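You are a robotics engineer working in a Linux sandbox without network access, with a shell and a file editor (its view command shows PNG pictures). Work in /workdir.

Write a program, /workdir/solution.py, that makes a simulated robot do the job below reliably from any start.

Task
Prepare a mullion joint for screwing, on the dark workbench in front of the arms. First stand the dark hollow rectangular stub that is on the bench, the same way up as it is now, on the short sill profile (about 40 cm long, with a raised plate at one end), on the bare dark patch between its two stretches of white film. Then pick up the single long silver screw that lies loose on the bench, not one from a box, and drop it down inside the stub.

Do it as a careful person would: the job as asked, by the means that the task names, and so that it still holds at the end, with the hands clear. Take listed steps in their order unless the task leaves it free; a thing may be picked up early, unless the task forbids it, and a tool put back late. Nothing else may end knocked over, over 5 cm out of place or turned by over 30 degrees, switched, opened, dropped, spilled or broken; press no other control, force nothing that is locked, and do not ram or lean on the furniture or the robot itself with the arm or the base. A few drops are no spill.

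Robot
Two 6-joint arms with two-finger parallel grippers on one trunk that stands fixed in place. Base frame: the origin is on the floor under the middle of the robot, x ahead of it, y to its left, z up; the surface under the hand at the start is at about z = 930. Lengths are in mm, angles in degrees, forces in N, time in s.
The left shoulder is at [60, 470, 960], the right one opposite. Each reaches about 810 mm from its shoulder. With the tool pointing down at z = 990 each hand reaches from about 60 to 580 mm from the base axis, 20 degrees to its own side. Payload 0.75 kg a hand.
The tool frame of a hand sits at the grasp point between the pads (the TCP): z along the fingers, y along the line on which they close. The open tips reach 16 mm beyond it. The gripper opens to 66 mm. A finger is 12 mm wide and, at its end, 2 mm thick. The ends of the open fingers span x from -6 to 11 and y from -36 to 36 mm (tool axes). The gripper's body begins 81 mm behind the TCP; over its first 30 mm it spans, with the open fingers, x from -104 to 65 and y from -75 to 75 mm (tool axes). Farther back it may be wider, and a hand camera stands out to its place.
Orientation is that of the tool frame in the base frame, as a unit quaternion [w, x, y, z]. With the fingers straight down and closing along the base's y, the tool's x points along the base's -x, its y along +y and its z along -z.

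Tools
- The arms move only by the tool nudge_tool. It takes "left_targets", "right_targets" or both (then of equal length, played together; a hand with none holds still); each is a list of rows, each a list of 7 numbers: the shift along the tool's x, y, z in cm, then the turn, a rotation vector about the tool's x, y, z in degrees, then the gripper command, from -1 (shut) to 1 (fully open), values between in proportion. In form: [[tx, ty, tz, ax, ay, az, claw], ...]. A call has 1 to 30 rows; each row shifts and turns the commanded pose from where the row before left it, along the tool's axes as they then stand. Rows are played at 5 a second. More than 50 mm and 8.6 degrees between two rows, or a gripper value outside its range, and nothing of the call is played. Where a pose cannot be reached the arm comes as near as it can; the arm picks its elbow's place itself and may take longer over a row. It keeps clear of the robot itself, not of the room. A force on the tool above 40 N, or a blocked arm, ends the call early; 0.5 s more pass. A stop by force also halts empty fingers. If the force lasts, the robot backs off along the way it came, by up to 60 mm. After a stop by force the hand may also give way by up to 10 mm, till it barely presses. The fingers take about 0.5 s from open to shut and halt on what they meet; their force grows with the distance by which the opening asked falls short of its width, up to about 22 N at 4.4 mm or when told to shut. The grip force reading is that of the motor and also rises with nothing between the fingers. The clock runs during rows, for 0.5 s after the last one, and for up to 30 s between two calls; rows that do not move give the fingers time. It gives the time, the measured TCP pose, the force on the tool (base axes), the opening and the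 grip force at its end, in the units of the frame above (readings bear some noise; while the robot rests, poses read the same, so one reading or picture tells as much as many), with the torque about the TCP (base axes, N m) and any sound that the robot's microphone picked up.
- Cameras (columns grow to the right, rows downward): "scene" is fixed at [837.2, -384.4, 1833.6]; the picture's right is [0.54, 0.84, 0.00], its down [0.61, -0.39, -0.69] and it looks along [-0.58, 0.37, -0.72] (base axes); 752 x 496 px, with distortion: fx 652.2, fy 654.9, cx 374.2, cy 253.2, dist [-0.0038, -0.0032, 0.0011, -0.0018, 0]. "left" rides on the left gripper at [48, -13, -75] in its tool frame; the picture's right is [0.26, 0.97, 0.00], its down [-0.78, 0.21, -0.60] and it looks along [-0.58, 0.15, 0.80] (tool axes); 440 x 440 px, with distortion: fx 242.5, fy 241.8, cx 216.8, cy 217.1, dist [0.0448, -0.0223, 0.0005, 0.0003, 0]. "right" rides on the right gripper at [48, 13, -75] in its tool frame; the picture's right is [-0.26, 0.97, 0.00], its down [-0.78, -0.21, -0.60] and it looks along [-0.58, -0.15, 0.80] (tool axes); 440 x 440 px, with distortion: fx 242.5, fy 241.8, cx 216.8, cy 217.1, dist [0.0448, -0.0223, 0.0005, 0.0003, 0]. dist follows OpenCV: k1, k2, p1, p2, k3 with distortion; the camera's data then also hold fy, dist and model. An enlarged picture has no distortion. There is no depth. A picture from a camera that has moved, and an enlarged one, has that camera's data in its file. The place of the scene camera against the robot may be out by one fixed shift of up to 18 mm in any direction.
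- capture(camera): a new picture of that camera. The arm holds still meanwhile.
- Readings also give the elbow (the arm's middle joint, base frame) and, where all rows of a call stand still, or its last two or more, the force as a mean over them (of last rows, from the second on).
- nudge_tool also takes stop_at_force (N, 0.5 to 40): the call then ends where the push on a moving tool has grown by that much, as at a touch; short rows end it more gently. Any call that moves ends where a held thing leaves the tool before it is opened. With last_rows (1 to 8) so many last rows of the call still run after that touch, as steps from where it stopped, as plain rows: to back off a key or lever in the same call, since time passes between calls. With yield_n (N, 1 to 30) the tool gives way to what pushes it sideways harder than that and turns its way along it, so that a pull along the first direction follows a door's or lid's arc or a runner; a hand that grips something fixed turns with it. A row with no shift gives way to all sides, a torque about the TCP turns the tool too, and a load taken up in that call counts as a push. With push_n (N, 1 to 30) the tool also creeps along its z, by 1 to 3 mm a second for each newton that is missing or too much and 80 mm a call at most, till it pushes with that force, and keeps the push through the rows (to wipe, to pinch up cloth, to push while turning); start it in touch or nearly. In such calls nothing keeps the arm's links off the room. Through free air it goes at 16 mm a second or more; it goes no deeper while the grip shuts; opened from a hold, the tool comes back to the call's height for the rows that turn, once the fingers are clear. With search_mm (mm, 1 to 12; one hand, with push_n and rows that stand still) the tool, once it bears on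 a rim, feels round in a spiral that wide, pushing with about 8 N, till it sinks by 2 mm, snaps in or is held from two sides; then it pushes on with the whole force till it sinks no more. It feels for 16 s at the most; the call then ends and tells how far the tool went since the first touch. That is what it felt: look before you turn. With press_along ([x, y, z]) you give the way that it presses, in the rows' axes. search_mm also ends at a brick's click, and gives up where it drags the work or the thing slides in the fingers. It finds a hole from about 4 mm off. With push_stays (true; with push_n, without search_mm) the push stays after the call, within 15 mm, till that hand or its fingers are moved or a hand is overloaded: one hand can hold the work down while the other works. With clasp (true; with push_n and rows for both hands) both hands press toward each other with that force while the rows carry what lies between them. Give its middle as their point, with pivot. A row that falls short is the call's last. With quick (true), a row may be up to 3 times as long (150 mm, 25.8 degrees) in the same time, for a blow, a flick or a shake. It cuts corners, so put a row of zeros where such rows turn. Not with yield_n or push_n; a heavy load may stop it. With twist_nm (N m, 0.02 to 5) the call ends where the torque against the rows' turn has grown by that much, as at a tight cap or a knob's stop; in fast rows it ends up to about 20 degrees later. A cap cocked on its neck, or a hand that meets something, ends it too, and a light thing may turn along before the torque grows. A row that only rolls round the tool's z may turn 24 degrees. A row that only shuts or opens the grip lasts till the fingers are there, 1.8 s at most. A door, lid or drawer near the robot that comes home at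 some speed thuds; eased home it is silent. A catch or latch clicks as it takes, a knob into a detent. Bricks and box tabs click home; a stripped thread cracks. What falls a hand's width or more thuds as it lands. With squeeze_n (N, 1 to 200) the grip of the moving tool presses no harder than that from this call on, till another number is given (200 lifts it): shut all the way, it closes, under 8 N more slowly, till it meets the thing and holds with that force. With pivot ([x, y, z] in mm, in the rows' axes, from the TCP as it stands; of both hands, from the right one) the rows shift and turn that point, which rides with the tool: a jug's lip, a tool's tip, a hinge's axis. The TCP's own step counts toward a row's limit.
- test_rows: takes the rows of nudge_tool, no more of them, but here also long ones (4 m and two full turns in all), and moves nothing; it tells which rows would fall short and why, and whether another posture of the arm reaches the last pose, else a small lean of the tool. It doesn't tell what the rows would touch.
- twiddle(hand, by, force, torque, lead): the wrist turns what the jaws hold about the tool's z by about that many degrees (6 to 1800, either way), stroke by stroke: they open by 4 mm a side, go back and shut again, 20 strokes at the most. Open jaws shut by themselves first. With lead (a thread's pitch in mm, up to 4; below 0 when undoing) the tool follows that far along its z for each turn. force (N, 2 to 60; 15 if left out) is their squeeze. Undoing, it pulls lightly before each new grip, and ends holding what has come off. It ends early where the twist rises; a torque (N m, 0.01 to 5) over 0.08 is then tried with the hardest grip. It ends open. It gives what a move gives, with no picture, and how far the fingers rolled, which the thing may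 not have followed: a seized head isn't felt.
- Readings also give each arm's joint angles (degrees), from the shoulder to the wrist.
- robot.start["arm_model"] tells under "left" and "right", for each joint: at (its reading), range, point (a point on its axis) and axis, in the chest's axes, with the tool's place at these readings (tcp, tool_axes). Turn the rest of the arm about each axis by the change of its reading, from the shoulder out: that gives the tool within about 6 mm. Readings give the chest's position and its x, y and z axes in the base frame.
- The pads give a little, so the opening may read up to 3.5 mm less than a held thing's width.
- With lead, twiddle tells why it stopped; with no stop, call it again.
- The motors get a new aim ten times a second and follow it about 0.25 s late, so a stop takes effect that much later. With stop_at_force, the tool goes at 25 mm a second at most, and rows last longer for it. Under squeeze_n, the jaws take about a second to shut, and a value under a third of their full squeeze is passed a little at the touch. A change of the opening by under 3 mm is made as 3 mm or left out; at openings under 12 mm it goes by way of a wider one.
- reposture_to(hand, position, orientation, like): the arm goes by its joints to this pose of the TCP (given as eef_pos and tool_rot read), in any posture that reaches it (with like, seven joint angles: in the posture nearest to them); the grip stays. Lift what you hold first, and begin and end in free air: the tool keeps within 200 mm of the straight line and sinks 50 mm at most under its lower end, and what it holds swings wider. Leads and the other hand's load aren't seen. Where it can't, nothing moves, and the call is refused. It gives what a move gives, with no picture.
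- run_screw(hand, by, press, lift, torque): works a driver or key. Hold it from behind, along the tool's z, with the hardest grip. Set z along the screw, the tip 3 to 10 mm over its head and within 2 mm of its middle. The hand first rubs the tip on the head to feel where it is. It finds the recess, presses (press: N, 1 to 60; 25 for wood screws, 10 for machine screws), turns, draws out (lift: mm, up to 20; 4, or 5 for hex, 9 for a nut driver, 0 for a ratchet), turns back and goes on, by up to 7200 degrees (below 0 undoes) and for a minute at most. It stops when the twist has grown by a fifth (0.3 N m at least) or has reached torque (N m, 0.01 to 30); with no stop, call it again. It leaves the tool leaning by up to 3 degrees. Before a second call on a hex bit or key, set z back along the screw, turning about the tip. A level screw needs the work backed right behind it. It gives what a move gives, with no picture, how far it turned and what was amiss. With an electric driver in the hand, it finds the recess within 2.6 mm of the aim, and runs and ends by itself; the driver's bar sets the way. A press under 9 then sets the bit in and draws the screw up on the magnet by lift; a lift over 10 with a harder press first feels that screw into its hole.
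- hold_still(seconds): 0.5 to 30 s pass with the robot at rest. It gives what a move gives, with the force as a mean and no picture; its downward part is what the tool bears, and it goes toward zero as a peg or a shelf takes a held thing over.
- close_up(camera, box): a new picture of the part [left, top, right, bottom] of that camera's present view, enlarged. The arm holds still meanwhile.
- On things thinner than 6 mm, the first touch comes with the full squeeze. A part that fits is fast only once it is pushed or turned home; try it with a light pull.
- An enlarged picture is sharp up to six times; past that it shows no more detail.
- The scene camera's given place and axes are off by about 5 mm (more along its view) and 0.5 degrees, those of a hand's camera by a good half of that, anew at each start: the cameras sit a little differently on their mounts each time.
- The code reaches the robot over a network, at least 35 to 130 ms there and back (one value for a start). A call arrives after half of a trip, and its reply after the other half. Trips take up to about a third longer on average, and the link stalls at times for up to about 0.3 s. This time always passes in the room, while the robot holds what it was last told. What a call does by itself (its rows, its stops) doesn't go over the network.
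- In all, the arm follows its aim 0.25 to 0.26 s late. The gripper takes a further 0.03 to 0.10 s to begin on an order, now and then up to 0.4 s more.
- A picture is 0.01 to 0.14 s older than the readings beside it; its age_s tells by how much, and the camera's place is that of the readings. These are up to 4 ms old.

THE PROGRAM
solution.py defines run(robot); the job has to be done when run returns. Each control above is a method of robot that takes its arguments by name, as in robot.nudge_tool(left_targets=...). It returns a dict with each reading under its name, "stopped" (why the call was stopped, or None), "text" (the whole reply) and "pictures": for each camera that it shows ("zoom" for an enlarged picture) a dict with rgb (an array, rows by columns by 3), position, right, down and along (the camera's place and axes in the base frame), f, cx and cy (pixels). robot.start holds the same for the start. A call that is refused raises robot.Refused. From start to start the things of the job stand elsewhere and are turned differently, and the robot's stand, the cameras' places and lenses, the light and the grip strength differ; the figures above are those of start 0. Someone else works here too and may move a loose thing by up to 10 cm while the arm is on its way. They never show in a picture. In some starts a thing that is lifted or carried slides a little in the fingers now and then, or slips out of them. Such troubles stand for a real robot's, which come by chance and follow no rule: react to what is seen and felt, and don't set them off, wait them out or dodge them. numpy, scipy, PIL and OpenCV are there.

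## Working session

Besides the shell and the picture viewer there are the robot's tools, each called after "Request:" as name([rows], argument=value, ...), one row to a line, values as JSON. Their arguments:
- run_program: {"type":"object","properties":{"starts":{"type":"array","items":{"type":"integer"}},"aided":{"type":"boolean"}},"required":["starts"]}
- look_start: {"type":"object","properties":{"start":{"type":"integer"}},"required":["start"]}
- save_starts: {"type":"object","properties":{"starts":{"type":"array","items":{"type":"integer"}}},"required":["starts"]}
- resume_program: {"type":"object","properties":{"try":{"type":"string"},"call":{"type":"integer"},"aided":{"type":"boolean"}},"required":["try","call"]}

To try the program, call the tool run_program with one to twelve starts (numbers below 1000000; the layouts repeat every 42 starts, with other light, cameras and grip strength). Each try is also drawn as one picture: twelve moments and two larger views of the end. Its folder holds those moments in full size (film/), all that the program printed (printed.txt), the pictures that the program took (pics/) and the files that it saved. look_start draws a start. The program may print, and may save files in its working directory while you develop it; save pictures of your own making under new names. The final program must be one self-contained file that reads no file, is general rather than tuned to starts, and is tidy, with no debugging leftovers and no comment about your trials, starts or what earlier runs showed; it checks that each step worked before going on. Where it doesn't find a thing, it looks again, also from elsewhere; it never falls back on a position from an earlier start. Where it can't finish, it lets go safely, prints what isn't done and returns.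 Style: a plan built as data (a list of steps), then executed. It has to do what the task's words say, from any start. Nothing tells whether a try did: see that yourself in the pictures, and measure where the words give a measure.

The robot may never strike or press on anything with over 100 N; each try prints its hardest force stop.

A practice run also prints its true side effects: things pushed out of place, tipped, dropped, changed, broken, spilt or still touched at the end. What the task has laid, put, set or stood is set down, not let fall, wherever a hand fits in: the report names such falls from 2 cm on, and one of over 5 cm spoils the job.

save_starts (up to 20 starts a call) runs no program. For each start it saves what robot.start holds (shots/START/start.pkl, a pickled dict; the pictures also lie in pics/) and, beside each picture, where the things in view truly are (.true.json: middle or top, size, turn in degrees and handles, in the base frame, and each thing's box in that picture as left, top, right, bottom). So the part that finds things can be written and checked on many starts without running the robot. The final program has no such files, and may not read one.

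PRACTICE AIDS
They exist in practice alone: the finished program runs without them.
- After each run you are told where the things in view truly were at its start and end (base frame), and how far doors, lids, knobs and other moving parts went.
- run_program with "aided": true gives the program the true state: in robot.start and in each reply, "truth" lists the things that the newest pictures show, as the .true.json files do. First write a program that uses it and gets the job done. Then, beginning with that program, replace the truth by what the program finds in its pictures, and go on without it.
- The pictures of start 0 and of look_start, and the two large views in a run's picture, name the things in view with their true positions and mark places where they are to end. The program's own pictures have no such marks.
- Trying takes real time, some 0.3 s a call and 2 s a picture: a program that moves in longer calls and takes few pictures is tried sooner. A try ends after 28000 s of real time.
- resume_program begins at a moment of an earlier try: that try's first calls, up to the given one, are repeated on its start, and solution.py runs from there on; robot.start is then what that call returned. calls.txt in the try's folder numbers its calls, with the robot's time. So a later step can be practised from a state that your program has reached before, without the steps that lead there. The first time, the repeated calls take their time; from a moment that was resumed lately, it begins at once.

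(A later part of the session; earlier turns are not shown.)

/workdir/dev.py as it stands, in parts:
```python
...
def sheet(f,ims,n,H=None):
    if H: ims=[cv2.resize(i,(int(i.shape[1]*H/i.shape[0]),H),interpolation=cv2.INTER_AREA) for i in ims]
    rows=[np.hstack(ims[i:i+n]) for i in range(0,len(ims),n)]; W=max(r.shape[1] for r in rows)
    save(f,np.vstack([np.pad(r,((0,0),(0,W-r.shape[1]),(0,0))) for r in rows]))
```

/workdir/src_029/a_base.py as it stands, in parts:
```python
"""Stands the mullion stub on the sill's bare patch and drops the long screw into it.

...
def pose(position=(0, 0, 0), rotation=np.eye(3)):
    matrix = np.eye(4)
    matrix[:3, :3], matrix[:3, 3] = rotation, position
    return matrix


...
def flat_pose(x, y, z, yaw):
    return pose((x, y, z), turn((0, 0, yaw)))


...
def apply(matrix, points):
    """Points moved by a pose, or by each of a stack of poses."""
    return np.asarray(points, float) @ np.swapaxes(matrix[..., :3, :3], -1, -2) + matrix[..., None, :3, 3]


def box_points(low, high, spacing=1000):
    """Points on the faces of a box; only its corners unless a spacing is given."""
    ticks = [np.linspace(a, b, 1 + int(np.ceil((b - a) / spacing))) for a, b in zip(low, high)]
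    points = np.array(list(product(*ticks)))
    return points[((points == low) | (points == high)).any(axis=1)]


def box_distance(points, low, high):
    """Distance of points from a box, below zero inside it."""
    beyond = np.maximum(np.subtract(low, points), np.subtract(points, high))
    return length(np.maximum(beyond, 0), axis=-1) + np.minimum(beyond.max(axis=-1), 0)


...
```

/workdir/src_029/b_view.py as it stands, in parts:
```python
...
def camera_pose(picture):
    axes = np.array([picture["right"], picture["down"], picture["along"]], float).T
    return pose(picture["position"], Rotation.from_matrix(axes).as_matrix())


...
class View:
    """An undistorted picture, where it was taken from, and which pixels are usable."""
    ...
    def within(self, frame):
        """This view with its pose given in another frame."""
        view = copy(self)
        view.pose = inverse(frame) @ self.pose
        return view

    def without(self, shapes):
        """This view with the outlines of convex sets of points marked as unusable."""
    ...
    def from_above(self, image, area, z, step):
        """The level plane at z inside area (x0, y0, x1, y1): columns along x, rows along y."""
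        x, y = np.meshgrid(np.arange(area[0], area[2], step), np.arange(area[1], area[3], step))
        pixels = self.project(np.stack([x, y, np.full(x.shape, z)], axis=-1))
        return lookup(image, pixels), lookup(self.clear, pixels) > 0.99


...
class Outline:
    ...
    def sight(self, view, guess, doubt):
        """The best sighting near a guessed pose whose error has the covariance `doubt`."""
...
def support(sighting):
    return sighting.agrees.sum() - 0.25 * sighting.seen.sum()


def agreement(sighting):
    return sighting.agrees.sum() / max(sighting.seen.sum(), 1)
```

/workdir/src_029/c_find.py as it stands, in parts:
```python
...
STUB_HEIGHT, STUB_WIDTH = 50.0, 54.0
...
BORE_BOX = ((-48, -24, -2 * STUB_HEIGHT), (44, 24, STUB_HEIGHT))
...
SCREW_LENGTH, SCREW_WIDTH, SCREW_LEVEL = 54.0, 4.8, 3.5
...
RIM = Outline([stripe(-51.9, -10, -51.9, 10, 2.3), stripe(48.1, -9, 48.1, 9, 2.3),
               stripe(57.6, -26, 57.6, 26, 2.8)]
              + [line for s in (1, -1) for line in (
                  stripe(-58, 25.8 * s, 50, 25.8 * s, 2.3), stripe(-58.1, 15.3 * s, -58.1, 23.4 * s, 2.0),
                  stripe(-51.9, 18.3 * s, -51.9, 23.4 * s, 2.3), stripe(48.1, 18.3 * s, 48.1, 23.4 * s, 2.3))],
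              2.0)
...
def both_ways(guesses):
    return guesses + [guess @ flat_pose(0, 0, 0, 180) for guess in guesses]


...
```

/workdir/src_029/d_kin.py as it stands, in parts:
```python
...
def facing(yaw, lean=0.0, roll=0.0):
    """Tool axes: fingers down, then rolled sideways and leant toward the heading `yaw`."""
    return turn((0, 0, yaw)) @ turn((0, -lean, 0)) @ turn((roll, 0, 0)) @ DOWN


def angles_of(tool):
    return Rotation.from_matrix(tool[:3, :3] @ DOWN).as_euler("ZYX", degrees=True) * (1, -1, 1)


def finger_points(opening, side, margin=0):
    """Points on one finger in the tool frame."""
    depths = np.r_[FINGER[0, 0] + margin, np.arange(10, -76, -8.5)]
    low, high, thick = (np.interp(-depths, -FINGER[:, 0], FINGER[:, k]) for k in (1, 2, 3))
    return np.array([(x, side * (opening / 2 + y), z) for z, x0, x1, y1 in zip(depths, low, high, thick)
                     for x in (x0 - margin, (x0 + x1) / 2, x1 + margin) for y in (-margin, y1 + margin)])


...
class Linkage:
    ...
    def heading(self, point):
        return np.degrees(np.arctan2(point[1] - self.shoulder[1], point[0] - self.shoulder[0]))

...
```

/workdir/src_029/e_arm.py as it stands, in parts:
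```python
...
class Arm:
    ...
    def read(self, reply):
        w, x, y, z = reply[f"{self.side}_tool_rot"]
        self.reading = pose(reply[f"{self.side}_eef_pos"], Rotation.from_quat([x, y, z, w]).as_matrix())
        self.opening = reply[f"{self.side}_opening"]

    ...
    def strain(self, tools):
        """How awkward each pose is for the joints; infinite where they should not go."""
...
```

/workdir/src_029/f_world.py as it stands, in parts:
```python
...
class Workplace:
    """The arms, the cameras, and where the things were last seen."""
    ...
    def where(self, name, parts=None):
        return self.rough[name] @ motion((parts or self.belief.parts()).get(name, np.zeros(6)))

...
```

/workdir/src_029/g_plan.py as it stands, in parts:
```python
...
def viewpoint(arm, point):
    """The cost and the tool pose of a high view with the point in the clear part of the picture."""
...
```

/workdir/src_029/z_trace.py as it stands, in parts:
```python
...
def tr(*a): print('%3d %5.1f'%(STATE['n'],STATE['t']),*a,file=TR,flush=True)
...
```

```bash
cd /workdir && awk '$1>=15 && $1<=48' runs/029_start202/trace.txt | grep -v 'sight\|record' | cut -c1-170 | head -60
```

```text
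 15  26.3       truth  stub [403.0, -179.0, 955.0] 2.0 tilt 0
 15  26.3       truth screw [505.0, -240.0, 934.0] -33.0 tilt 0
 15  26.3   leg stub right cost 16.2 [-20.0 0.0 -22.0 | 0.0 55.0 0.0] 66.0 [-5.0 0.0 50.0 y-75.0]
 15  26.3     grip 66.0 -> 66.1 [363.2 -177.7 1024.2 | 2.1 55.7 0.3]
 16  27.9     moved r 2 [359.6 -180.1 1007.0 | 1.2 55.3 0.6] err [0.2 0.3 0.2] op 66.1 F [1. 1. 7.]
 17  30.1     moved r 8 [379.6 -178.0 960.3 | 2.4 54.8 -0.2] err [-1.3  1.7  2.3] op 66.1 F [-0.  4.  7.]
 18  30.9     moved r 1 [380.2 -179.0 958.6 | 2.4 54.9 -0.2] err [-0.6  0.7  0.6] op 66.1 F [0. 2. 6.]
 19  32.4     grip 0 -> 53.2 [381.0 -179.5 958.1 | 2.2 55.0 -0.2]
 20  33.8     moved r 4 [382.3 -177.9 980.5 | 2.1 55.0 0.2] err [1.3 1.6 0.4] op 53.2 F [  0.  -2. -12.]
 20  33.8 SET_DOWN stub
 22  45.1 STOPPED stopped in row 18 (right hand): the force on the tool passed its limit at 40 N (the readings are from after the stop); the commanded pose is now the mea
 22  45.1 RECOVER
 22  45.1 SET_DOWN stub
 24  56.5     moved r 49 [385.8 -181.3 1042.7 | -0.1 59.6 3.1] err [ 4.8 -1.6 39.6] op 53.5 F [ 3.  3. 31.]
 25  57.5     moved r 1 [386.4 -181.0 1036.0 | 0.3 59.4 3.3] err [ 5.3 -1.3 32.9] op 53.8 F [ 6.  1. 34.]
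 26  58.3     moved r 1 [386.1 -180.8 1027.9 | 2.2 58.6 1.2] err [ 5.  -1.1 24.8] op 53.8 F [ 7.  0. 32.]
 27  59.1     moved r 1 [385.0 -181.3 1017.9 | 1.6 57.2 0.9] err [ 4.  -1.6 14.8] op 53.8 F [10.  2. 33.]
 28  59.9     moved r 1 [383.7 -181.3 1009.4 | 2.1 56.0 0.1] err [ 2.7 -1.6  6.3] op 53.8 F [ 8.  1. 32.]
 29  60.9     moved r 1 [380.1 -181.5 1008.6 | 0.4 54.5 0.8] err [-0.9 -1.8  3.2] op 53.2 F [ 7. -5.  4.]
 30  61.8     moved r 1 [380.4 -181.9 1006.1 | 1.2 55.5 0.6] err [-0.6 -2.2  4.7] op 53.8 F [10.  3. 35.]
 31  62.6     moved r 1 [380.8 -181.7 1001.8 | 1.6 55.7 0.1] err [-0.2 -2.   4.4] op 53.8 F [ 8.  3. 34.]
 32  63.4     moved r 1 [381.1 -181.6 997.8 | 1.8 55.7 0.0] err [ 0.  -1.9  4.4] op 53.8 F [ 8.  3. 34.]
 33  64.1     moved r 1 [382.4 -181.9 993.3 | 1.6 55.7 -0.1] err [ 1.4 -2.2  3.9] op 53.8 F [11.  3. 33.]
 34  64.9     moved r 1 [382.3 -181.8 988.7 | 1.5 55.6 0.0] err [ 1.2 -2.1  3.4] op 53.8 F [12.  4. 33.]
 35  65.7     moved r 1 [382.3 -181.9 984.2 | 1.5 55.6 0.0] err [ 1.3 -2.2  2.8] op 53.8 F [12.  5. 32.]
 36  66.5     moved r 1 [382.3 -181.9 979.9 | 1.5 55.5 -0.2] err [ 1.2 -2.2  2.5] op 53.8 F [13.  5. 31.]
 37  67.3     moved r 1 [373.4 -182.9 950.0 | 3.2 52.5 -2.4] err [ -7.7  -3.2 -23.4] op 53.8 F [2. 4. 7.]
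 38  68.1     moved r 1 [372.3 -183.1 947.1 | 2.3 52.6 -1.7] err [ -8.7  -3.4 -22.3] op 53.2 F [ 1.  3. 17.]
 39  68.9     moved r 1 [372.4 -183.2 946.8 | 1.7 52.9 -1.1] err [ -8.7  -3.5 -18.5] op 53.2 F [-3. -1. 22.]
 40  69.7     moved r 1 [372.5 -183.2 946.7 | 1.6 53.2 -0.9] err [ -8.5  -3.5 -14.7] op 53.2 F [-6. -6. 23.]
 41  70.5     moved r 1 [372.9 -182.9 946.5 | 1.1 53.4 -0.4] err [ -8.1  -3.2 -10.9] op 53.2 F [-8. -6. 28.]
 42  71.3     moved r 1 [373.1 -182.8 946.4 | 1.1 53.9 -0.2] err [-7.9 -3.1 -7. ] op 53.2 F [-9. -6. 32.]
 43  72.1     moved r 1 [373.3 -182.6 946.2 | 1.2 54.3 -0.1] err [-7.7 -2.9 -3.2] op 53.2 F [-11.  -6.  35.]
 44  73.1 STOPPED stopped in row 1 (right hand): the force on the tool passed its limit at 40 N (the readings are from after the stop); the commanded pose is now the meas
 44  73.1 LET_GO
 45  74.1     grip 65.2 -> 65.2 [373.7 -181.5 946.9 | 1.7 54.7 -0.1]
 46  76.9     moved r 11 [335.1 -182.8 989.0 | 0.8 51.2 -0.6] err [-10.1  -0.5 -23.1] op 65.2 F [  2.  -2. -10.]
 47  77.7     grip 66.0 -> 65.2 [335.0 -182.6 989.5 | 0.6 51.2 -0.5]
 48  77.7       truth  stub [395.0, -181.0, 955.0] -178.0 tilt 180
 48  77.7       truth screw [505.0, -240.0, 934.0] -33.0 tilt 0
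 48  77.7 PICK_UP fallen stub
 48  77.7   leg fallen stub right cost 7.5 [0.0 0.0 -12.0 | 180.0 -0.0 0.0] 66.0 [95.3 205.0 5.4 y90.0]
 48  77.7 SURVEY
```

```bash
cd /workdir && awk '$1>=8 && $1<=13 || $1>=43 && $1<=58' runs/029_start164/trace.txt | cut -c1-190 | head -60
```

```text
  8  25.5       truth  stub [349.0, 84.0, 955.0] 84.0 tilt 0
  8  25.5       truth screw [457.0, -122.0, 934.0] 76.0 tilt 0
  8  25.5     sight right film seen 0.69 agr 0.99 n 146
  8  25.5     record sill True pre None post [ 0.  -0.1 -0.  -0.1 -0.   0. ] [601.0 109.4 975.0 y90.6] [ 0.   0.   0.  -2.5 -0.8 -0.4 -0.7  0.1  3.8]
  8  25.5 FIND_SCREW
  9  32.9     moved r 28 [296.1 -468.5 1171.4 | 0.1 0.4 0.2] err [-4.   1.5  1.3] op 65.9 F [12.  1.  9.]
 10  32.9       truth  stub [349.0, 84.0, 955.0] 84.0 tilt 0
 10  32.9       truth screw [457.0, -122.0, 934.0] 76.0 tilt 0
 11  32.9     screws scene []
 11  32.9     near []
 12  32.9     screws scene []
 12  32.9     near []
 13  32.9     screws scene [('0.57', '[88.3 72.7 3.5 y176.8]'), ('0.56', '[88.4 72.8 3.5 y-3.3]'), ('0.25', '[262.2 100.0 3.5 y11.8]'), ('0.15', '[218.4 99.7 3.5 y162.1]')]
 13  32.9     near [('0.57', '[527.4 197.0 933.5 y-92.6]'), ('0.56', '[527.3 197.1 933.5 y87.3]')]
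 13  32.9 PICK_UP stub
 13  32.9   leg stub left cost 10.5 [0.0 0.0 -22.0 | 180.0 45.0 0.0] 66.0 [-5.0 0.0 50.0 y85.0]
 13  32.9 SURVEY
 43  83.6     moved l 1 [595.5 106.8 1023.2 | -4.8 46.1 -0.1] err [ 2.7 -0.6  2.3] op 53.4 F [-10.  11.  -3.]
 43  83.6   touched at 20.7
 43  83.6 LET_GO
 44  84.6     grip 66.0 -> 65.9 [592.8 107.1 1019.3 | -5.1 44.9 0.2]
 45  88.0     moved l 14 [567.7 109.4 1091.1 | -4.5 44.9 -0.4] err [-0.5  0.2  2.1] op 65.9 F [-2.  4. -9.]
 45  88.0     grip 66.0 -> 65.9 [567.7 109.4 1091.1 | -4.5 44.9 -0.4]
 45  88.0 CONFIRM stub
 46  88.0       truth  stub [601.0, 108.0, 1000.0] 175.0 tilt 0
 46  88.0       truth screw [457.0, -122.0, 934.0] 76.0 tilt 0
 46  88.0     sight left rim seen 0.75 agr 1.00 n 130
 46  88.0     record stub True pre [-0.2  2.5 -0.4  0.  -0.1  0.1] post [-0.1 -0.  -0.3  0.1 -0.1  0. ] [597.6 106.5 1025.0 y175.1] [ 1.6 -0.  -0.3 -4.1  2.  -5.3 -1.4  1.6  0.5]
 46  88.0     sight left film seen 0.27 agr 0.93 n 53
 46  88.0     record sill True pre [ 0.1 -3.7 -1.5  0.1  0.  -0.2] post [ 0.3 -2.7 -1.3  0.1 -0.  -0.1] [596.2 109.4 975.0 y90.3] [ 1.7 -0.1 -0.2 -4.2  2.  -5.3 -1.4  1.6  0.6]
 46  88.0 PICK_UP screw
 46  88.0 RECOVER
 48 101.9     moved l 56 [299.4 473.6 1171.2 | -0.5 0.1 -0.5] err [-0.7  3.6  1.1] op 65.9 F [11. -2.  9.]
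 49 107.9     moved r 27 [405.0 -159.6 1093.3 | 42.3 14.6 -0.4] err [ 0.3  1.2 -0.9] op 65.9 F [16. 14.  8.]
 50 107.9       truth  stub [601.0, 108.0, 1000.0] 175.0 tilt 0
 50 107.9       truth screw [457.0, -122.0, 934.0] 76.0 tilt 0
 50 107.9     sight right rim seen 0.71 agr 0.93 n 114
 50 107.9     record stub True pre [ 3.6  2.6 -0.7  0.5  0.2  0.1] post [ 3.2  3.   0.7  0.2 -0.   0.2] [597.9 107.1 1025.0 y175.1] [ 1.1 -0.2  0.3 -3.1 -0.7  0.9 -0.7  0.1  3.9]
 50 107.9     sight right film seen 0.55 agr 0.96 n 113
 50 107.9     record sill True pre [-1.6  0.1 -0.  -0.   0.1 -0.4] post [-1.1  0.  -0.   0.   0.1 -0.3] [596.7 110.5 975.0 y90.4] [ 1.1 -0.1  0.3 -3.1 -0.8  0.9 -0.7  0.1  3.9]
 51 107.9     screws right [('0.93', '[-231.3 141.4 3.5 y-14.8]'), ('0.93', '[-231.3 141.3 3.5 y165.2]'), ('0.93', '[-231.3 141.3 3.5 y165.2]')]
 51 107.9     near [('0.93', '[457.0 -121.8 933.5 y75.6]'), ('0.93', '[457.1 -121.8 933.5 y-104.4]'), ('0.93', '[457.1 -121.8 933.5 y-104.4]')]
 51 107.9 PICK_UP screw
 51 107.9   leg screw left cost 26.0 [11.1 4.9 12.5 | -156.0 50.0 0.0] 28 None
 51 107.9 SURVEY
 52 115.7     moved r 28 [300.1 -470.3 1168.7 | -0.3 0.1 0.3] err [-0.  -0.3 -1.4] op 65.9 F [11.  1.  8.]
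 55 130.6     moved l 64 [446.3 -87.4 1012.8 | -80.6 49.8 0.1] err [-4.2 -4.  -0.6] op 65.9 F [-1.  2.  3.]
 55 130.6 CONFIRM screw
 56 130.6       truth  stub [601.0, 108.0, 1000.0] 175.0 tilt 0
 56 130.6       truth screw [457.0, -122.0, 934.0] 76.0 tilt 0
 57 130.6       truth  stub [601.0, 108.0, 1000.0] 175.0 tilt 0
 57 130.6       truth screw [457.0, -122.0, 934.0] 76.0 tilt 0
 57 130.6     nosight scene film
 57 130.6   CHECK_SILL True
 58 130.6     screws left [('0.99', '[-229.1 142.8 3.5 y165.9]')]
 58 130.6     near [('0.99', '[455.6 -119.6 933.5 y-103.7]')]
 58 130.6   leg screw left cost 23.4 [-11.1 -4.9 12.5 | 24.0 50.0 0.0] 28 None
```

View /workdir/runs/029_start202/film.png

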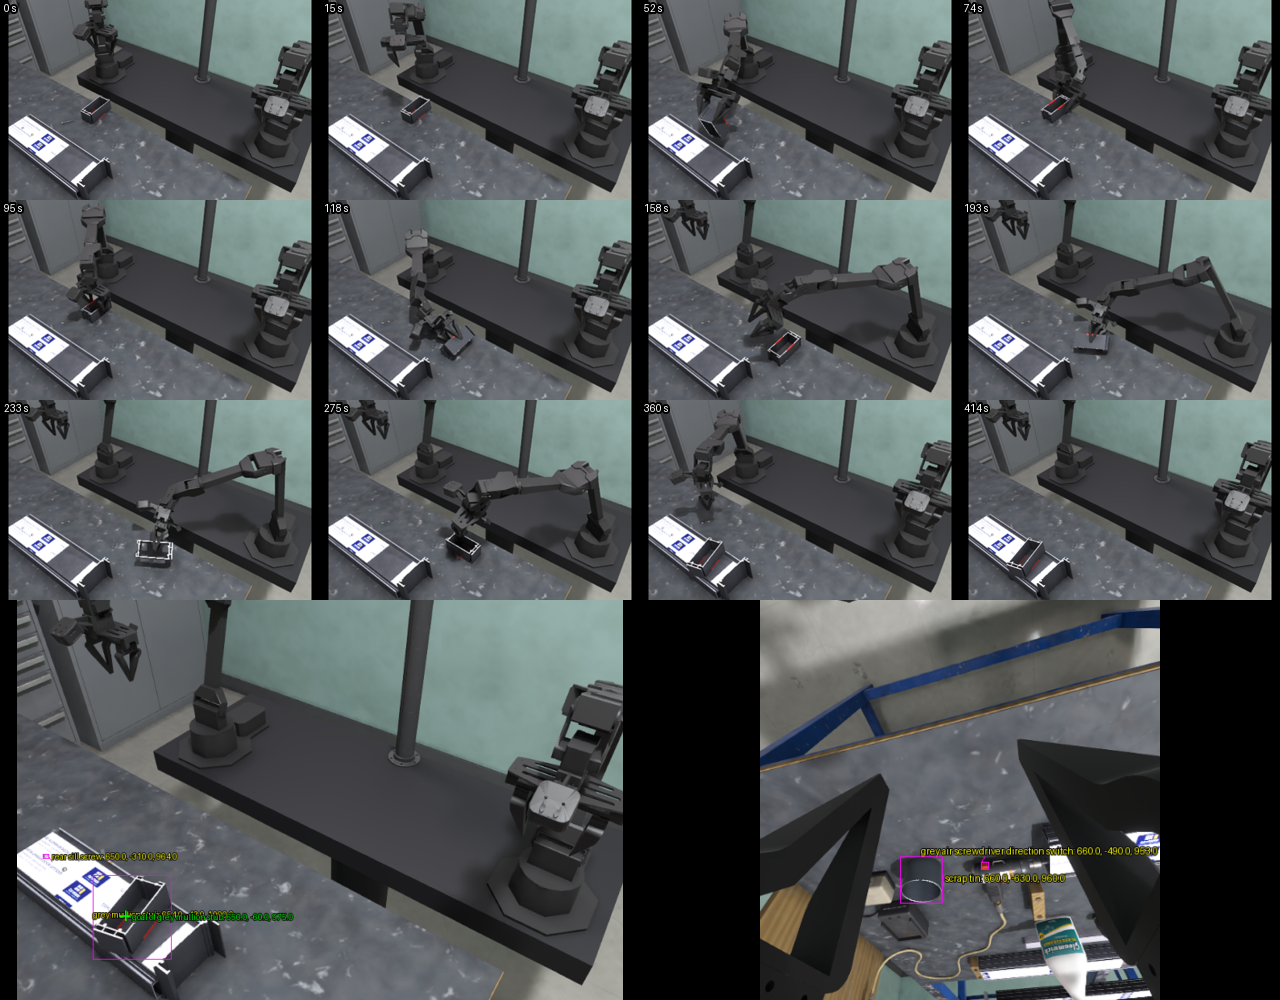

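```bash
cd /workdir && sed -n 18,26p runs/029_start202/calls.txt | cut -c1-200; python - <<'E'
import pickle,numpy as np
L=pickle.load(open('runs/029_start202/log.pkl','rb'))
for i in range(19,26):
    k,kw,r=L[i]
    print(i,k,len(kw.get('right_targets',[])),r['time_s'],r['right_eef_pos'],r['right_opening'],r['right_ft_force'],r['right_moment'],r['stopped'],list(r['pictures']), [ (t['centre'],t['yaw'],t['tilt']) for t in r.get('truth') or [] if t['name']=='grey mullion stub'])
print(L[22][2]['text'][:900])
E
```

```text
18 30.9 s nudge_tool
19 32.4 s nudge_tool
20 33.8 s nudge_tool
21 40.6 s nudge_tool
22 45.1 s nudge_tool
23 51.7 s nudge_tool
24 56.5 s nudge_tool
25 57.5 s nudge_tool
26 58.3 s nudge_tool
19 nudge_tool 1 32.4 [377.3, -175.1, 957.1] 53.2 [0.2, -0.8, 4.8] [-0.08, 0.14, -0.07] None [] [([403.0, -179.0, 955.0], 2.0, 0)]
20 nudge_tool 4 33.8 [378.9, -173.4, 979.8] 53.2 [0.5, -1.7, -11.6] [0.14, 0.05, 0.34] None [] [([404.0, -177.0, 977.0], 2.0, 0)]
21 nudge_tool 30 40.6 [568.1, -104.9, 1187.8] 53.5 [-3.5, -1.9, -11.8] [0.13, -0.34, 0.1] None [] [([558.0, -113.0, 1124.0], -149.0, 94)]
22 nudge_tool 18 45.1 [628.8, -60.6, 1094.9] 53.2 [-7.4, -8.5, -5.3] [0.19, -0.38, 0.2] stopped in row 18 (right hand): the force on the tool passed its limit at 40 N (the readings are from after the stop); the commanded pose is now the measured one [] [([613.0, -70.0, 1037.0], -165.0, 101)]
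23 nudge_tool 30 51.7 [576.6, -88.8, 1102.3] 53.2 [4.6, 4.8, 7.7] [-0.1, 0.29, -0.23] None [] [([560.0, -98.0, 1045.0], -167.0, 103)]
24 nudge_tool 21 56.5 [382.8, -176.6, 1042.4] 53.5 [2.8, 3.2, 30.6] [-0.43, -0.03, -0.45] None [] [([364.0, -183.0, 993.0], -177.0, 108)]
25 nudge_tool 1 57.5 [383.2, -176.3, 1035.6] 53.8 [5.6, 0.6, 34.1] [-0.31, -0.22, -0.18] None [] [([365.0, -183.0, 993.0], -177.0, 109)]
time_s: 45.1
left_eef_pos: [300.0, 469.8, 1163.7]
left_tool_rot: [-0.004, 0.0, 1.0, 0.0]
left_ft_force: [0.1, 0.4, 0.8]
left_moment: [0.05, -0.02, 0.0]
left_opening: 66.1
left_finger_force: 0.1
left_joint angles: [0.0, -18.9, 0.0, 89.4, 0.0, 110.1, 0.0]
left_elbow: [18.9, 469.9, 1262.9]
right_eef_pos: [628.8, -60.6, 1094.9]
right_tool_rot: [0.498, -0.078, 0.859, 0.095]
right_ft_force: [-7.4, -8.5, -5.3]
right_moment: [0.19, -0.38, 0.2]
right_opening: 53.2
right_finger_force: 26.7
right_joint angles: [42.0, 41.5, 0.0, 39.4, -32.4, 45.7, 42.8]
right_elbow: [241.1, -306.9, 1145.0]
right joints allow a turn about the tool's z of: [130.0, -210.0]
chest position: [0.1, -0.1, 960.0]
chest axes: [[1.0, 0.0, 0.0], [0.0, 1.0, 0.0], [0.0, 0.0, 1.0]]
stops so far: 1, the hardest at 40 N
stopped in row 18 (right hand): the force on the tool passed its limit at 40 N (the readings are from after the st
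```

```bash
cd /workdir && cat > t37.py <<'E'
import pickle,glob,re,numpy as np
from collections import defaultdict
rows=[]
for d in sorted(glob.glob('runs/0[12]*_start*')):
    n=int(d[5:8])
    if n<14 or n in (20,21,22,23,25,26,27,28): continue
    try: L=pickle.load(open(d+'/log.pkl','rb')); tr=open(d+'/trace.txt').read().splitlines()
    except Exception: continue
    leg=None; cur=None
    for l in tr:
        m=re.match(r'\s*(\d+)\s+\S+\s+leg stub (\w+) cost \S+ \[(\S+) \S+ (\S+) \| (\S+) (\S+)',l)
        if m: leg=m
        if 'leg screw' in l or 'leg fallen' in l: leg=None
        m=re.match(r'\s*(\d+)\s+\S+\s+grip 0 -> 5',l)
        if m and leg: cur=(int(m[1]),leg)
        if cur and ('LET_GO' in l or 'RECOVER' in l):
            e=int(l.split()[0]); tl=[t['tilt'] for k,kw,r in L[cur[0]:e+1] for t in r.get('truth') or [] if t['name']=='grey mullion stub']
            left=any('left the tool' in (r.get('stopped') or '') for k,kw,r in L[cur[0]:e+1])
            if tl: rows.append((abs(float(cur[1][3])),float(cur[1][4]),abs(float(cur[1][6])),max(tl),left,d[5:]))
            cur=None
G=defaultdict(list)
for r in rows: G[r[:2]].append(r)
for k in sorted(G):
    print(k,len(G[k]),'left',sum(r[4] for r in G[k]),'tilts',sorted(int(r[3]) for r in G[k] if r[3]>6 and not r[4]), [r[5] for r in G[k] if r[3]>30 and not r[4]])
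E
python t37.py; ls runs | cut -c1-3 | uniq -c | tr '\n' ' '
```

```text
(0.0, -22.0) 68 left 10 tilts [7, 23, 28, 32, 77, 90, 90, 176, 180] ['016_start54', '016_start54', '019_start125', '019_start126', '019_start129', '019_start132']
(10.0, -22.0) 9 left 0 tilts [90] ['019_start130']
(20.0, -22.0) 18 left 1 tilts [9, 101] ['029_start202']
      1 004       1 005       1 006       5 007       1 008       1 009       4 010       1 011       6 012       5 013       5 014       8 015      12 016       6 017      12 018       8 019       5 020       1 021       1 022       6 023      12 024       4 025       6 026       4 027       3 028      12 029 
```

```bash
cd /workdir && cat dev.py t36.py | head -60; grep -n "DROP_SCREW\|CONFIRM stub" runs/029_start179/trace.txt
```

```text
import glob
exec(''.join(open(f).read() for f in sorted(glob.glob('src/[a-h]_*.py'))))
import pickle,json,time
np.set_printoptions(suppress=True,precision=1,linewidth=200)
def quat2R(q): return Rotation.from_quat([q[1],q[2],q[3],q[0]]).as_matrix()
def reading(r,h): return pose(r[h+'_eef_pos'],quat2R(r[h+'_tool_rot']))
def save(f,im): cv2.imwrite(f,np.clip(im,0,255).astype(np.uint8)[...,::-1] if im.ndim==3 else np.clip(im,0,255).astype(np.uint8))
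def draw(view,outline=None,s=None,extra=None):
    im=np.repeat(np.clip(255*(np.maximum(view.gray,0)/255)**0.7,0,255)[...,None],3,2).astype(np.uint8); im[view.clear<0.5]=im[view.clear<0.5]*np.array([1,.6,.6])
    im=np.ascontiguousarray(im)
    if extra is not None:
        for p in view.project(extra): cv2.circle(im,(int(np.clip(p[0],-999,2999)),int(np.clip(p[1],-999,2999))),0,(0,120,255),-1)
    if s is not None:
        for p,a,b in zip(outline.pixels(view,view.pose@s.relative),s.seen,s.agrees):
            if a: cv2.circle(im,(int(round(p[0])),int(round(p[1]))),1,(0,255,0) if b else (255,0,0),-1)
        cv2.putText(im,'seen %.2f agr %.2f n %d'%(s.seen.mean(),agreement(s),s.agrees.sum()),(5,430),0,.5,(255,255,0))
    return im
def sheet(f,ims,n,H=None):
    if H: ims=[cv2.resize(i,(int(i.shape[1]*H/i.shape[0]),H),interpolation=cv2.INTER_AREA) for i in ims]
    rows=[np.hstack(ims[i:i+n]) for i in range(0,len(ims),n)]; W=max(r.shape[1] for r in rows)
    save(f,np.vstack([np.pad(r,((0,0),(0,W-r.shape[1]),(0,0))) for r in rows]))
exec(open('dev.py').read())
import sys
ims=[]
for d in sys.argv[1:]:
    L=pickle.load(open(d+'/log.pkl','rb'))
    r=[r for k,kw,r in L if k=='capture' and kw['camera']!='scene'][-1]
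    im=list(r['pictures'].values())[0]['rgb'][:270,80:400]
    ims.append((255*(im/255)**0.65))
sheet('v/a.png',ims,6)
49: 16  39.5 CONFIRM stub
87: 41  74.5 CONFIRM stub
139: 68 127.9 DROP_SCREW
141: 70 139.6 CONFIRM stub
161: 80 157.0 CONFIRM stub
```

```bash
cd /workdir && cat > t38.py <<'E'
exec(open('dev.py').read())
import sys,re
out=[]
for d in sys.argv[1:]:
    L=pickle.load(open(d+'/log.pkl','rb')); tr=open(d+'/trace.txt').read()
    tail=tr[tr.rindex('DROP_SCREW'):]
    ns=[int(x)+1 for x in re.findall(r'(\d+)\s+\S+ CONFIRM stub',tail)]
    st=[t for k,kw,r in L for t in r.get('truth') or [] if t['name']=='grey mullion stub'][-1]
    sc=[t for k,kw,r in L for t in r.get('truth') or [] if t['name']=='long screw'][-1]
    item=[]
    for n in ns:
        k,kw,r=L[n]; cam=kw['camera']; v=View(cam,r['pictures'][cam])
        g=flat_pose(*st['centre'][:2],1025,st['yaw'])
        best=None
        for guess in both_ways([g]):
            s=RIM.sight(v,guess,np.diag([12,12,8,4,4,5])**2)
            if best is None or support(s)>support(best): best=s
        item.append((v,best.relative,r[cam+'_opening'],agreement(best)))
    out.append((d,item,st,sc))
pickle.dump(out,open('drop.pkl','wb'))
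ims=[]
for d,item,st,sc in out:
    col=[]
    for v,rel,op,ag in item:
        w=v.within(v.pose@rel)
        if w.pose[0,3]>0: w=w.within(flat_pose(0,0,0,180))
        g,c=w.from_above(w.gray,(-70,-35,70,35),-46.5,0.66)
        col.append(np.repeat(255*(np.maximum(g,0)/255)**0.6,1).reshape(g.shape))
    im=np.ascontiguousarray(np.repeat(np.vstack(col)[...,None],3,2)).astype(np.uint8); cv2.putText(im,d[-3:],(2,12),0,.45,(255,255,0))
    ims.append(np.pad(im,((2,2),(2,2),(0,0))))
sheet('v/a.png',ims,6)
E
python t38.py runs/024_* runs/029_*
```

```text
Traceback (most recent call last):
  File "/workdir/t38.py", line 18, in <module>
    item.append((v,best.relative,r[cam+'_opening'],agreement(best)))
                                 ~^^^^^^^^^^^^^^^^
KeyError: 'left_opening'
```

View /workdir/v/a.png

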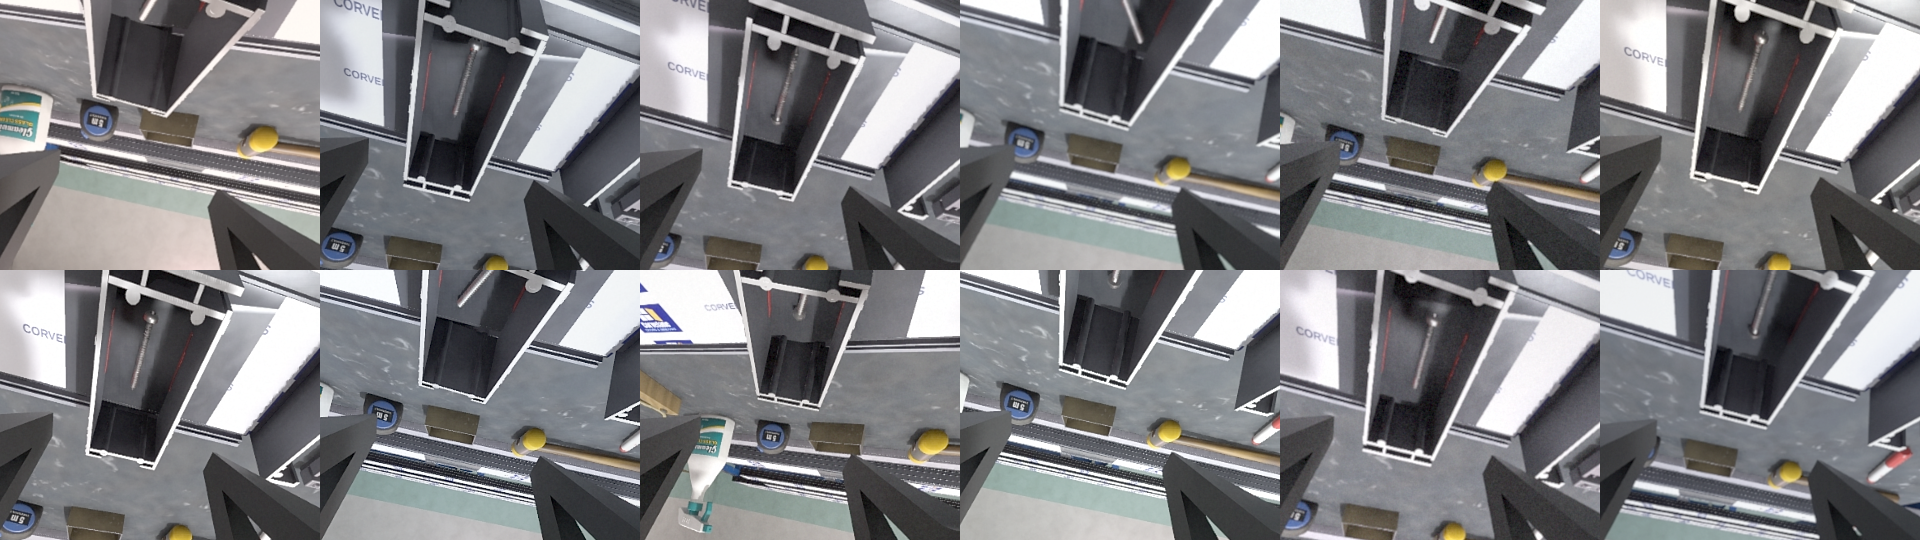

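```bash
cd /workdir && sed -i "s/r\[cam+'_opening'\]/0/" t38.py && python t38.py runs/024_* runs/029_*
```

```text
(no output)
```

View /workdir/v/a.png

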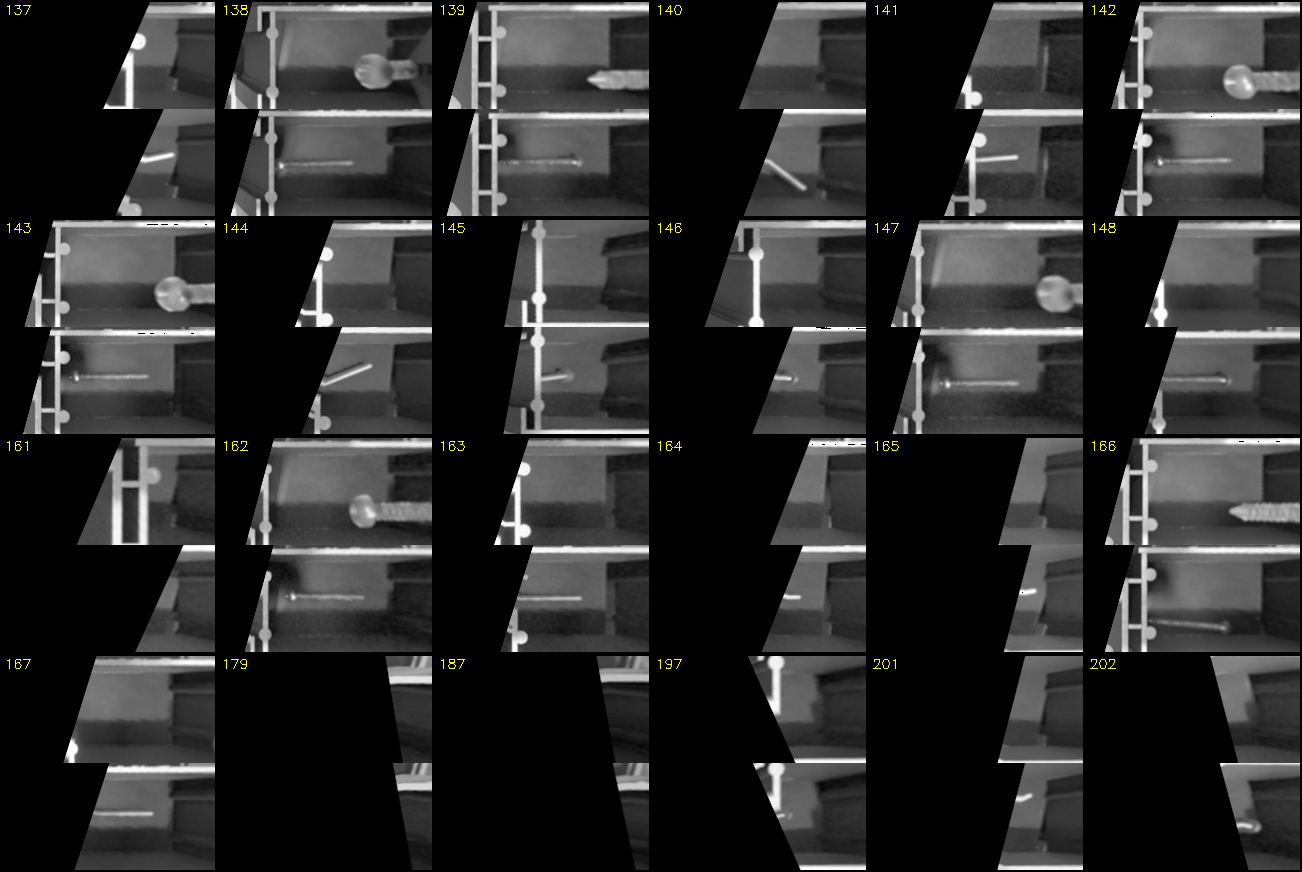

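```bash
cd /workdir && cat > t39.py <<'E'
exec(open('dev.py').read())
WALLS = [((-58.5, -27, -50), (-48, 27, 0)), ((44, -27, -50), (58.5, 27, 0)),((-58.5,-27,-50),(58.5,-24,0)),((-58.5,24,-50),(58.5,27,0))]
def score(view):
    view=view.without([box_points(*w) for w in WALLS])
    shade,clear=view.from_above(np.log(np.maximum(view.gray,0)+15),(-48,-24,44,24),SCREW_LEVEL-STUB_HEIGHT,1)
    thin=cv2.morphologyEx(np.where(clear,shade,9).astype(np.float32),cv2.MORPH_TOPHAT,np.ones((9,9),np.uint8))*clear
    return thin,clear
for d,item,st,sc in pickle.load(open('drop.pkl','rb')):
    o=[]
    for v,rel,op,ag in item:
        thin,clear=score(v.within(v.pose@rel))
        o.append('ag %.2f clear %4d n.25 %3d n.4 %3d max %.2f'%(ag,clear.sum(),(thin>.25).sum(),(thin>.4).sum(),thin.max()))
    print(d[-3:],' | '.join(o))
E
python t39.py; awk '$1>=68' runs/029_start179/trace.txt | grep -v 'truth' | cut -c1-150 | head -30
```

```text
137 ag 0.96 clear  567 n.25   2 n.4   1 max 0.43 | ag 0.96 clear  545 n.25  57 n.4  49 max 1.26
138 ag 0.66 clear 2614 n.25  52 n.4  17 max 0.61 | ag 1.00 clear 2665 n.25 173 n.4  94 max 1.07
139 ag 0.80 clear 2674 n.25  48 n.4  35 max 1.83 | ag 1.00 clear 2642 n.25 153 n.4  86 max 1.50
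140 ag 1.00 clear 1368 n.25   0 n.4   0 max 0.11 | ag 1.00 clear 1243 n.25 143 n.4 116 max 1.64
141 ag 1.00 clear 1399 n.25   0 n.4   0 max 0.18 | ag 0.99 clear 1326 n.25  89 n.4  73 max 1.39
142 ag 0.73 clear 2824 n.25  69 n.4  21 max 0.55 | ag 1.00 clear 2793 n.25 190 n.4 101 max 1.41
143 ag 0.79 clear 2743 n.25  44 n.4  20 max 0.72 | ag 1.00 clear 2765 n.25 163 n.4  98 max 1.71
144 ag 0.93 clear 1380 n.25   0 n.4   0 max 0.15 | ag 1.00 clear 1452 n.25 112 n.4  93 max 1.28
145 ag 0.88 clear 1125 n.25   0 n.4   0 max 0.13 | ag 0.96 clear 1128 n.25  65 n.4  49 max 1.17
146 ag 0.95 clear 1121 n.25   0 n.4   0 max 0.13 | ag 1.00 clear  971 n.25  39 n.4  31 max 1.28
147 ag 0.73 clear 2817 n.25  38 n.4   0 max 0.38 | ag 1.00 clear 2804 n.25 278 n.4 205 max 1.60
148 ag 0.96 clear 2023 n.25   0 n.4   0 max 0.15 | ag 1.00 clear 2070 n.25 117 n.4  86 max 1.29
161 ag 0.94 clear  104 n.25   2 n.4   0 max 0.36 | ag 0.98 clear  129 n.25   0 n.4   0 max 0.13
162 ag 0.68 clear 2885 n.25 134 n.4  59 max 0.83 | ag 1.00 clear 2854 n.25 216 n.4 138 max 1.29
163 ag 0.95 clear 1961 n.25   1 n.4   1 max 0.64 | ag 1.00 clear 2054 n.25 111 n.4 105 max 1.14
164 ag 1.00 clear  673 n.25   0 n.4   0 max 0.13 | ag 1.00 clear  887 n.25  29 n.4  24 max 1.29
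165 ag 0.95 clear  467 n.25   0 n.4   0 max 0.07 | ag 0.96 clear  345 n.25  27 n.4  25 max 1.16
166 ag 0.81 clear 2681 n.25  90 n.4  55 max 1.51 | ag 1.00 clear 2679 n.25 148 n.4 102 max 1.36
167 ag 0.96 clear 2109 n.25   0 n.4   0 max 0.15 | ag 1.00 clear 1842 n.25 128 n.4  97 max 1.11
179 ag 0.94 clear    0 n.25   0 n.4   0 max 0.00 | ag 0.97 clear    0 n.25   0 n.4   0 max 0.00
187 ag 1.00 clear    0 n.25   0 n.4   0 max 0.00 | ag 1.00 clear    0 n.25   0 n.4   0 max 0.00
197 ag 0.99 clear  509 n.25   0 n.4   0 max 0.10 | ag 1.00 clear  500 n.25   1 n.4   0 max 0.38
201 ag 0.96 clear  492 n.25   0 n.4   0 max 0.07 | ag 0.97 clear  487 n.25  32 n.4  25 max 1.23
202 ag 1.00 clear  446 n.25   0 n.4   0 max 0.17 | ag 0.99 clear  187 n.25  10 n.4   9 max 1.31
 68 127.9     moved r 4 [503.4 -214.6 968.2 | 83.5 10.2 -0.6] err [ 0.2  0.3 -0.8] op 2.9 F [-3. -2. -9.]
 68 127.9 DROP_SCREW
 70 139.6     moved r 52 [554.9 -1.8 1095.7 | 3.5 69.8 -0.2] err [-1.   1.1 -2.4] op 2.9 F [ 0. -3.  2.]
 70 139.6 CONFIRM stub
 71 139.6     sight right rim seen 0.67 agr 0.94 n 109
 71 139.6     record stub True pre [ 0.4 -0.1 -0.3  0.1 -0.1  0.3] post [ 0.2  0.1 -0.   0.1 -0.1  0.1] [605.8 -0.9 1025.0 y163.5] [-1.5 -0.1  0.2  1.
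 72 139.6     sight scene film seen 0.63 agr 0.94 n 126
 72 139.6     record sill True pre [ 0.  -0.1  0.3  0.3  0.1 -0. ] post [ 0.1 -0.   0.2  0.3  0.1 -0. ] [605.4 1.5 975.0 y89.3] [-1.9  3.3 -8.6 -0.7  
 72 139.6   CHECK_SILL True
 72 139.6   seated True [-2.4 -0.4 50.0 y74.3]
 73 142.8     moved r 9 [563.0 1.6 1080.2 | 3.1 70.2 0.7] err [-2.9  3.7 -0.9] op 2.9 F [4. 8. 7.]
 74 144.2     moved r 4 [564.2 0.2 1084.9 | 3.7 70.4 0.3] err [-1.7  2.2  3.8] op 2.9 F [-1.  1. -5.]
 75 145.6     moved r 4 [565.8 -2.0 1081.1 | 4.2 69.9 -0.5] err [-0.1  0.   0. ] op 2.9 F [4. 7. 6.]
 76 149.2     moved r 14 [588.7 -1.1 1034.4 | 4.6 69.5 -1.5] err [-0.2 -0.5 -6.9] op 2.9 F [-15. -20.  -2.]
 77 150.5     moved r 4 [589.2 0.9 1041.5 | 2.7 69.9 1.1] err [0.3 1.6 0.3] op 2.9 F [-4. -2. -8.]
 77 150.5 LET_GO
 78 151.5     grip 13 -> 12.8 [589.5 1.4 1047.1 | 2.1 70.3 1.8]
 79 155.8     moved r 18 [559.0 -1.4 1096.6 | 2.7 70.2 1.1] err [ 2.4 -0.5 -7.2] op 12.8 F [ 9. 12.  5.]
 80 157.0     grip 66.0 -> 65.5 [557.9 -2.0 1097.2 | 3.0 69.8 0.5]
 80 157.0 CONFIRM stub
 81 157.0     sight right rim seen 0.64 agr 0.98 n 108
 81 157.0     record stub True pre [ 0.2  0.1 -0.2  0.  -0.2  0.2] post [ 0.1  0.1 -0.1  0.  -0.2  0.1] [605.9 -0.8 1025.0 y163.5] [-1.5 -0.1  0.2  1.
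 82 157.0     sight scene film seen 0.63 agr 0.93 n 125
 82 157.0     record sill True pre [ 0.1 -0.   0.2  0.4  0.1 -0. ] post [ 0.2  0.   0.1  0.4  0.  -0. ] [605.5 1.7 975.0 y89.3] [-1.3  2.9 -8.8 -0.7  
 82 157.0   CHECK_SILL True
 85 172.4     moved r 65 [296.2 -472.1 1172.5 | 0.1 0.6 0.6] err [-3.8 -2.   2.5] op 65.5 F [9. 2. 8.]
 85 172.4 cpu 12.90765399
```

```bash
cd /workdir && cat >> t39.py <<'E'
print()
L=pickle.load(open('runs/029_start179/log.pkl','rb'))
class R: start=L[0][2]
p=Workplace(R)
for x,y,yaw in [(550,56,0),(550,306,0),(600,6,-16),(600,106,0),(650,-44,15),(650,56,-15),(650,156,0)]:
    S=flat_pose(x,y,1025,yaw); o=[]
    for a in p.arms.values():
      for z in (1025,):
        c,T=viewpoint(a,np.array([x,y,z]))
        v=View(a.side,R.start['pictures'][a.side]); v.pose=T@a.mount
        v=v.without([apply(T,finger_points(66,s,1)) for s in (1,-1)])
        o.append('%s cost %.1f lean %.0f clear %d'%(a.side,c,angles_of(T)[1],score(v.within(S))[1].sum()))
    v=View('scene',R.start['pictures']['scene'])
    print(x,y,o,'scene',score(v.within(S))[1].sum())
E
python t39.py | tail -7
```

```text
550 56 ['left cost 5.4 lean 40 clear 395', 'right cost 6.1 lean 50 clear 0'] scene 0
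550 306 ['left cost 4.5 lean 20 clear 2585', 'right cost 14.4 lean 60 clear 0'] scene 0
600 6 ['left cost 6.0 lean 50 clear 151', 'right cost 6.1 lean 50 clear 0'] scene 543
600 106 ['left cost 5.5 lean 40 clear 653', 'right cost 8.6 lean 55 clear 0'] scene 0
650 -44 ['left cost 7.9 lean 55 clear 0', 'right cost 6.2 lean 50 clear 187'] scene 246
650 56 ['left cost 6.1 lean 50 clear 187', 'right cost 8.6 lean 55 clear 0'] scene 307
650 156 ['left cost 5.6 lean 45 clear 490', 'right cost 10.7 lean 60 clear 0'] scene 0
```

```bash
cd /workdir && cat > t40.py <<'E'
exec(open('dev.py').read())
L=pickle.load(open('runs/029_start179/log.pkl','rb'))
class R: start=L[0][2]
p=Workplace(R)
floor=np.array([(x,y,-46.5) for x in range(-44,41,6) for y in range(-21,22,6)],float)
def visible(cams,S):
    C=inverse(S)@cams
    loc=apply(inverse(C),floor); inpic=(np.abs(loc[...,:2])<0.85*loc[...,2:]).all(-1)
    c=C[:,None,:3,3]; th=floor+(c-floor)*(46.5/(c[...,2:]+46.5))
    return (inpic&(box_distance(th,*BORE_BOX)<-1.5)).mean(-1)
for x,y,yaw in [(550,56,0),(550,306,0),(600,6,-16),(600,106,0),(650,-44,15),(650,56,-15),(650,156,0)]:
    S=flat_pose(x,y,1025,yaw)
    for spins in ((0,),(0,-90,90),(-150,150)):
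      o=[]
      for a in p.arms.values():
        h=a.linkage.heading((x,y))
        opts=list(product(range(0,61,10),range(-60,121,20),(50,80),spins))
        T=np.array([pose((x,y,1025+z))@flat_pose(0,0,0,h)@pose((d,0,0),facing(0,lean))@flat_pose(0,0,0,s) for lean,d,z,s in opts])
        v=visible(T@a.mount,S)*np.isfinite(a.strain(T)); k=np.argmax(v-0.01*np.minimum(a.strain(T),99))
        o.append((round(v[k],2),a.side,opts[k],round(a.strain(T)[k],1)))
      print(x,y,spins,max(o))
    c=np.array(R.start['pictures']['scene']['position']); print('    scene',c,visible(camera_pose(R.start['pictures']['scene'])[None],S))
E
python t40.py | sed 's/np.float64//g'; python - <<'E'
import pickle,glob
for d in sorted(glob.glob('/workdir/runs/029_*'))[:12]:
    print(d[-3:],pickle.load(open(d+'/log.pkl','rb'))[0][2]['pictures']['scene']['position'],end='; ')
E
```

```text
550 56 (0,) ((0.46), 'left', (30, -40, 80, 0), (9.8))
550 56 (0, -90, 90) ((0.92), 'left', (50, 0, 80, -90), (1.9))
550 56 (-150, 150) ((1.0), 'right', (60, 0, 50, 150), (6.4))
    scene [ 898.9 -380.8 1588.8] [0.2]
550 306 (0,) ((0.93), 'left', (10, 0, 50, 0), (1.7))
550 306 (0, -90, 90) ((0.93), 'left', (10, -60, 80, -90), (1.6))
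550 306 (-150, 150) ((1.0), 'left', (40, -40, 50, -150), (2.5))
    scene [ 898.9 -380.8 1588.8] [0.]
600 6 (0,) ((0.39), 'left', (50, -20, 50, 0), (6.5))
600 6 (0, -90, 90) ((0.83), 'right', (60, 0, 50, 90), (5.3))
600 6 (-150, 150) ((1.0), 'left', (60, 0, 50, -150), (5.2))
    scene [ 898.9 -380.8 1588.8] [0.3]
600 106 (0,) ((0.42), 'left', (40, -40, 80, 0), (1.3))
600 106 (0, -90, 90) ((0.93), 'left', (50, 0, 80, -90), (2.2))
600 106 (-150, 150) ((1.0), 'left', (50, -20, 50, -150), (3.0))
    scene [ 898.9 -380.8 1588.8] [0.1]
650 -44 (0,) ((0.35), 'right', (50, -60, 80, 0), (2.8))
650 -44 (0, -90, 90) ((0.8), 'right', (60, -20, 80, 90), (5.2))
650 -44 (-150, 150) ((0.93), 'right', (60, -20, 50, 150), (4.9))
    scene [ 898.9 -380.8 1588.8] [0.3]
650 56 (0,) ((0.35), 'left', (50, -60, 80, 0), (1.9))
650 56 (0, -90, 90) ((0.8), 'left', (60, -20, 50, -90), (3.2))
650 56 (-150, 150) ((1.0), 'left', (60, 0, 50, -150), (7.1))
    scene [ 898.9 -380.8 1588.8] [0.3]
650 156 (0,) ((0.5), 'left', (40, -40, 80, 0), (2.6))
650 156 (0, -90, 90) ((0.93), 'left', (50, 0, 50, -90), (2.3))
650 156 (-150, 150) ((1.0), 'left', (50, -20, 50, -150), (3.1))
    scene [ 898.9 -380.8 1588.8] [0.1]
161 [ 972.2 -431.  1484. ]; 162 [ 405.3  785.6 2025.9]; 163 [  77.8 -590.7 1806.1]; 164 [ -80.3 -696.2 1634.6]; 165 [ 814.3 -389.1 1664.5]; 166 [ 960.1  -55.7 1799.5]; 167 [ 678.8 -528.5 1826.4]; 179 [ 898.9 -380.8 1588.8]; 187 [ 678.5 -430.9 1709.2]; 197 [1174.6  -27.5 1535.2]; 201 [1036.9  234.8 1515.8]; 202 [ 911.3  509.1 1683.1]; 
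```

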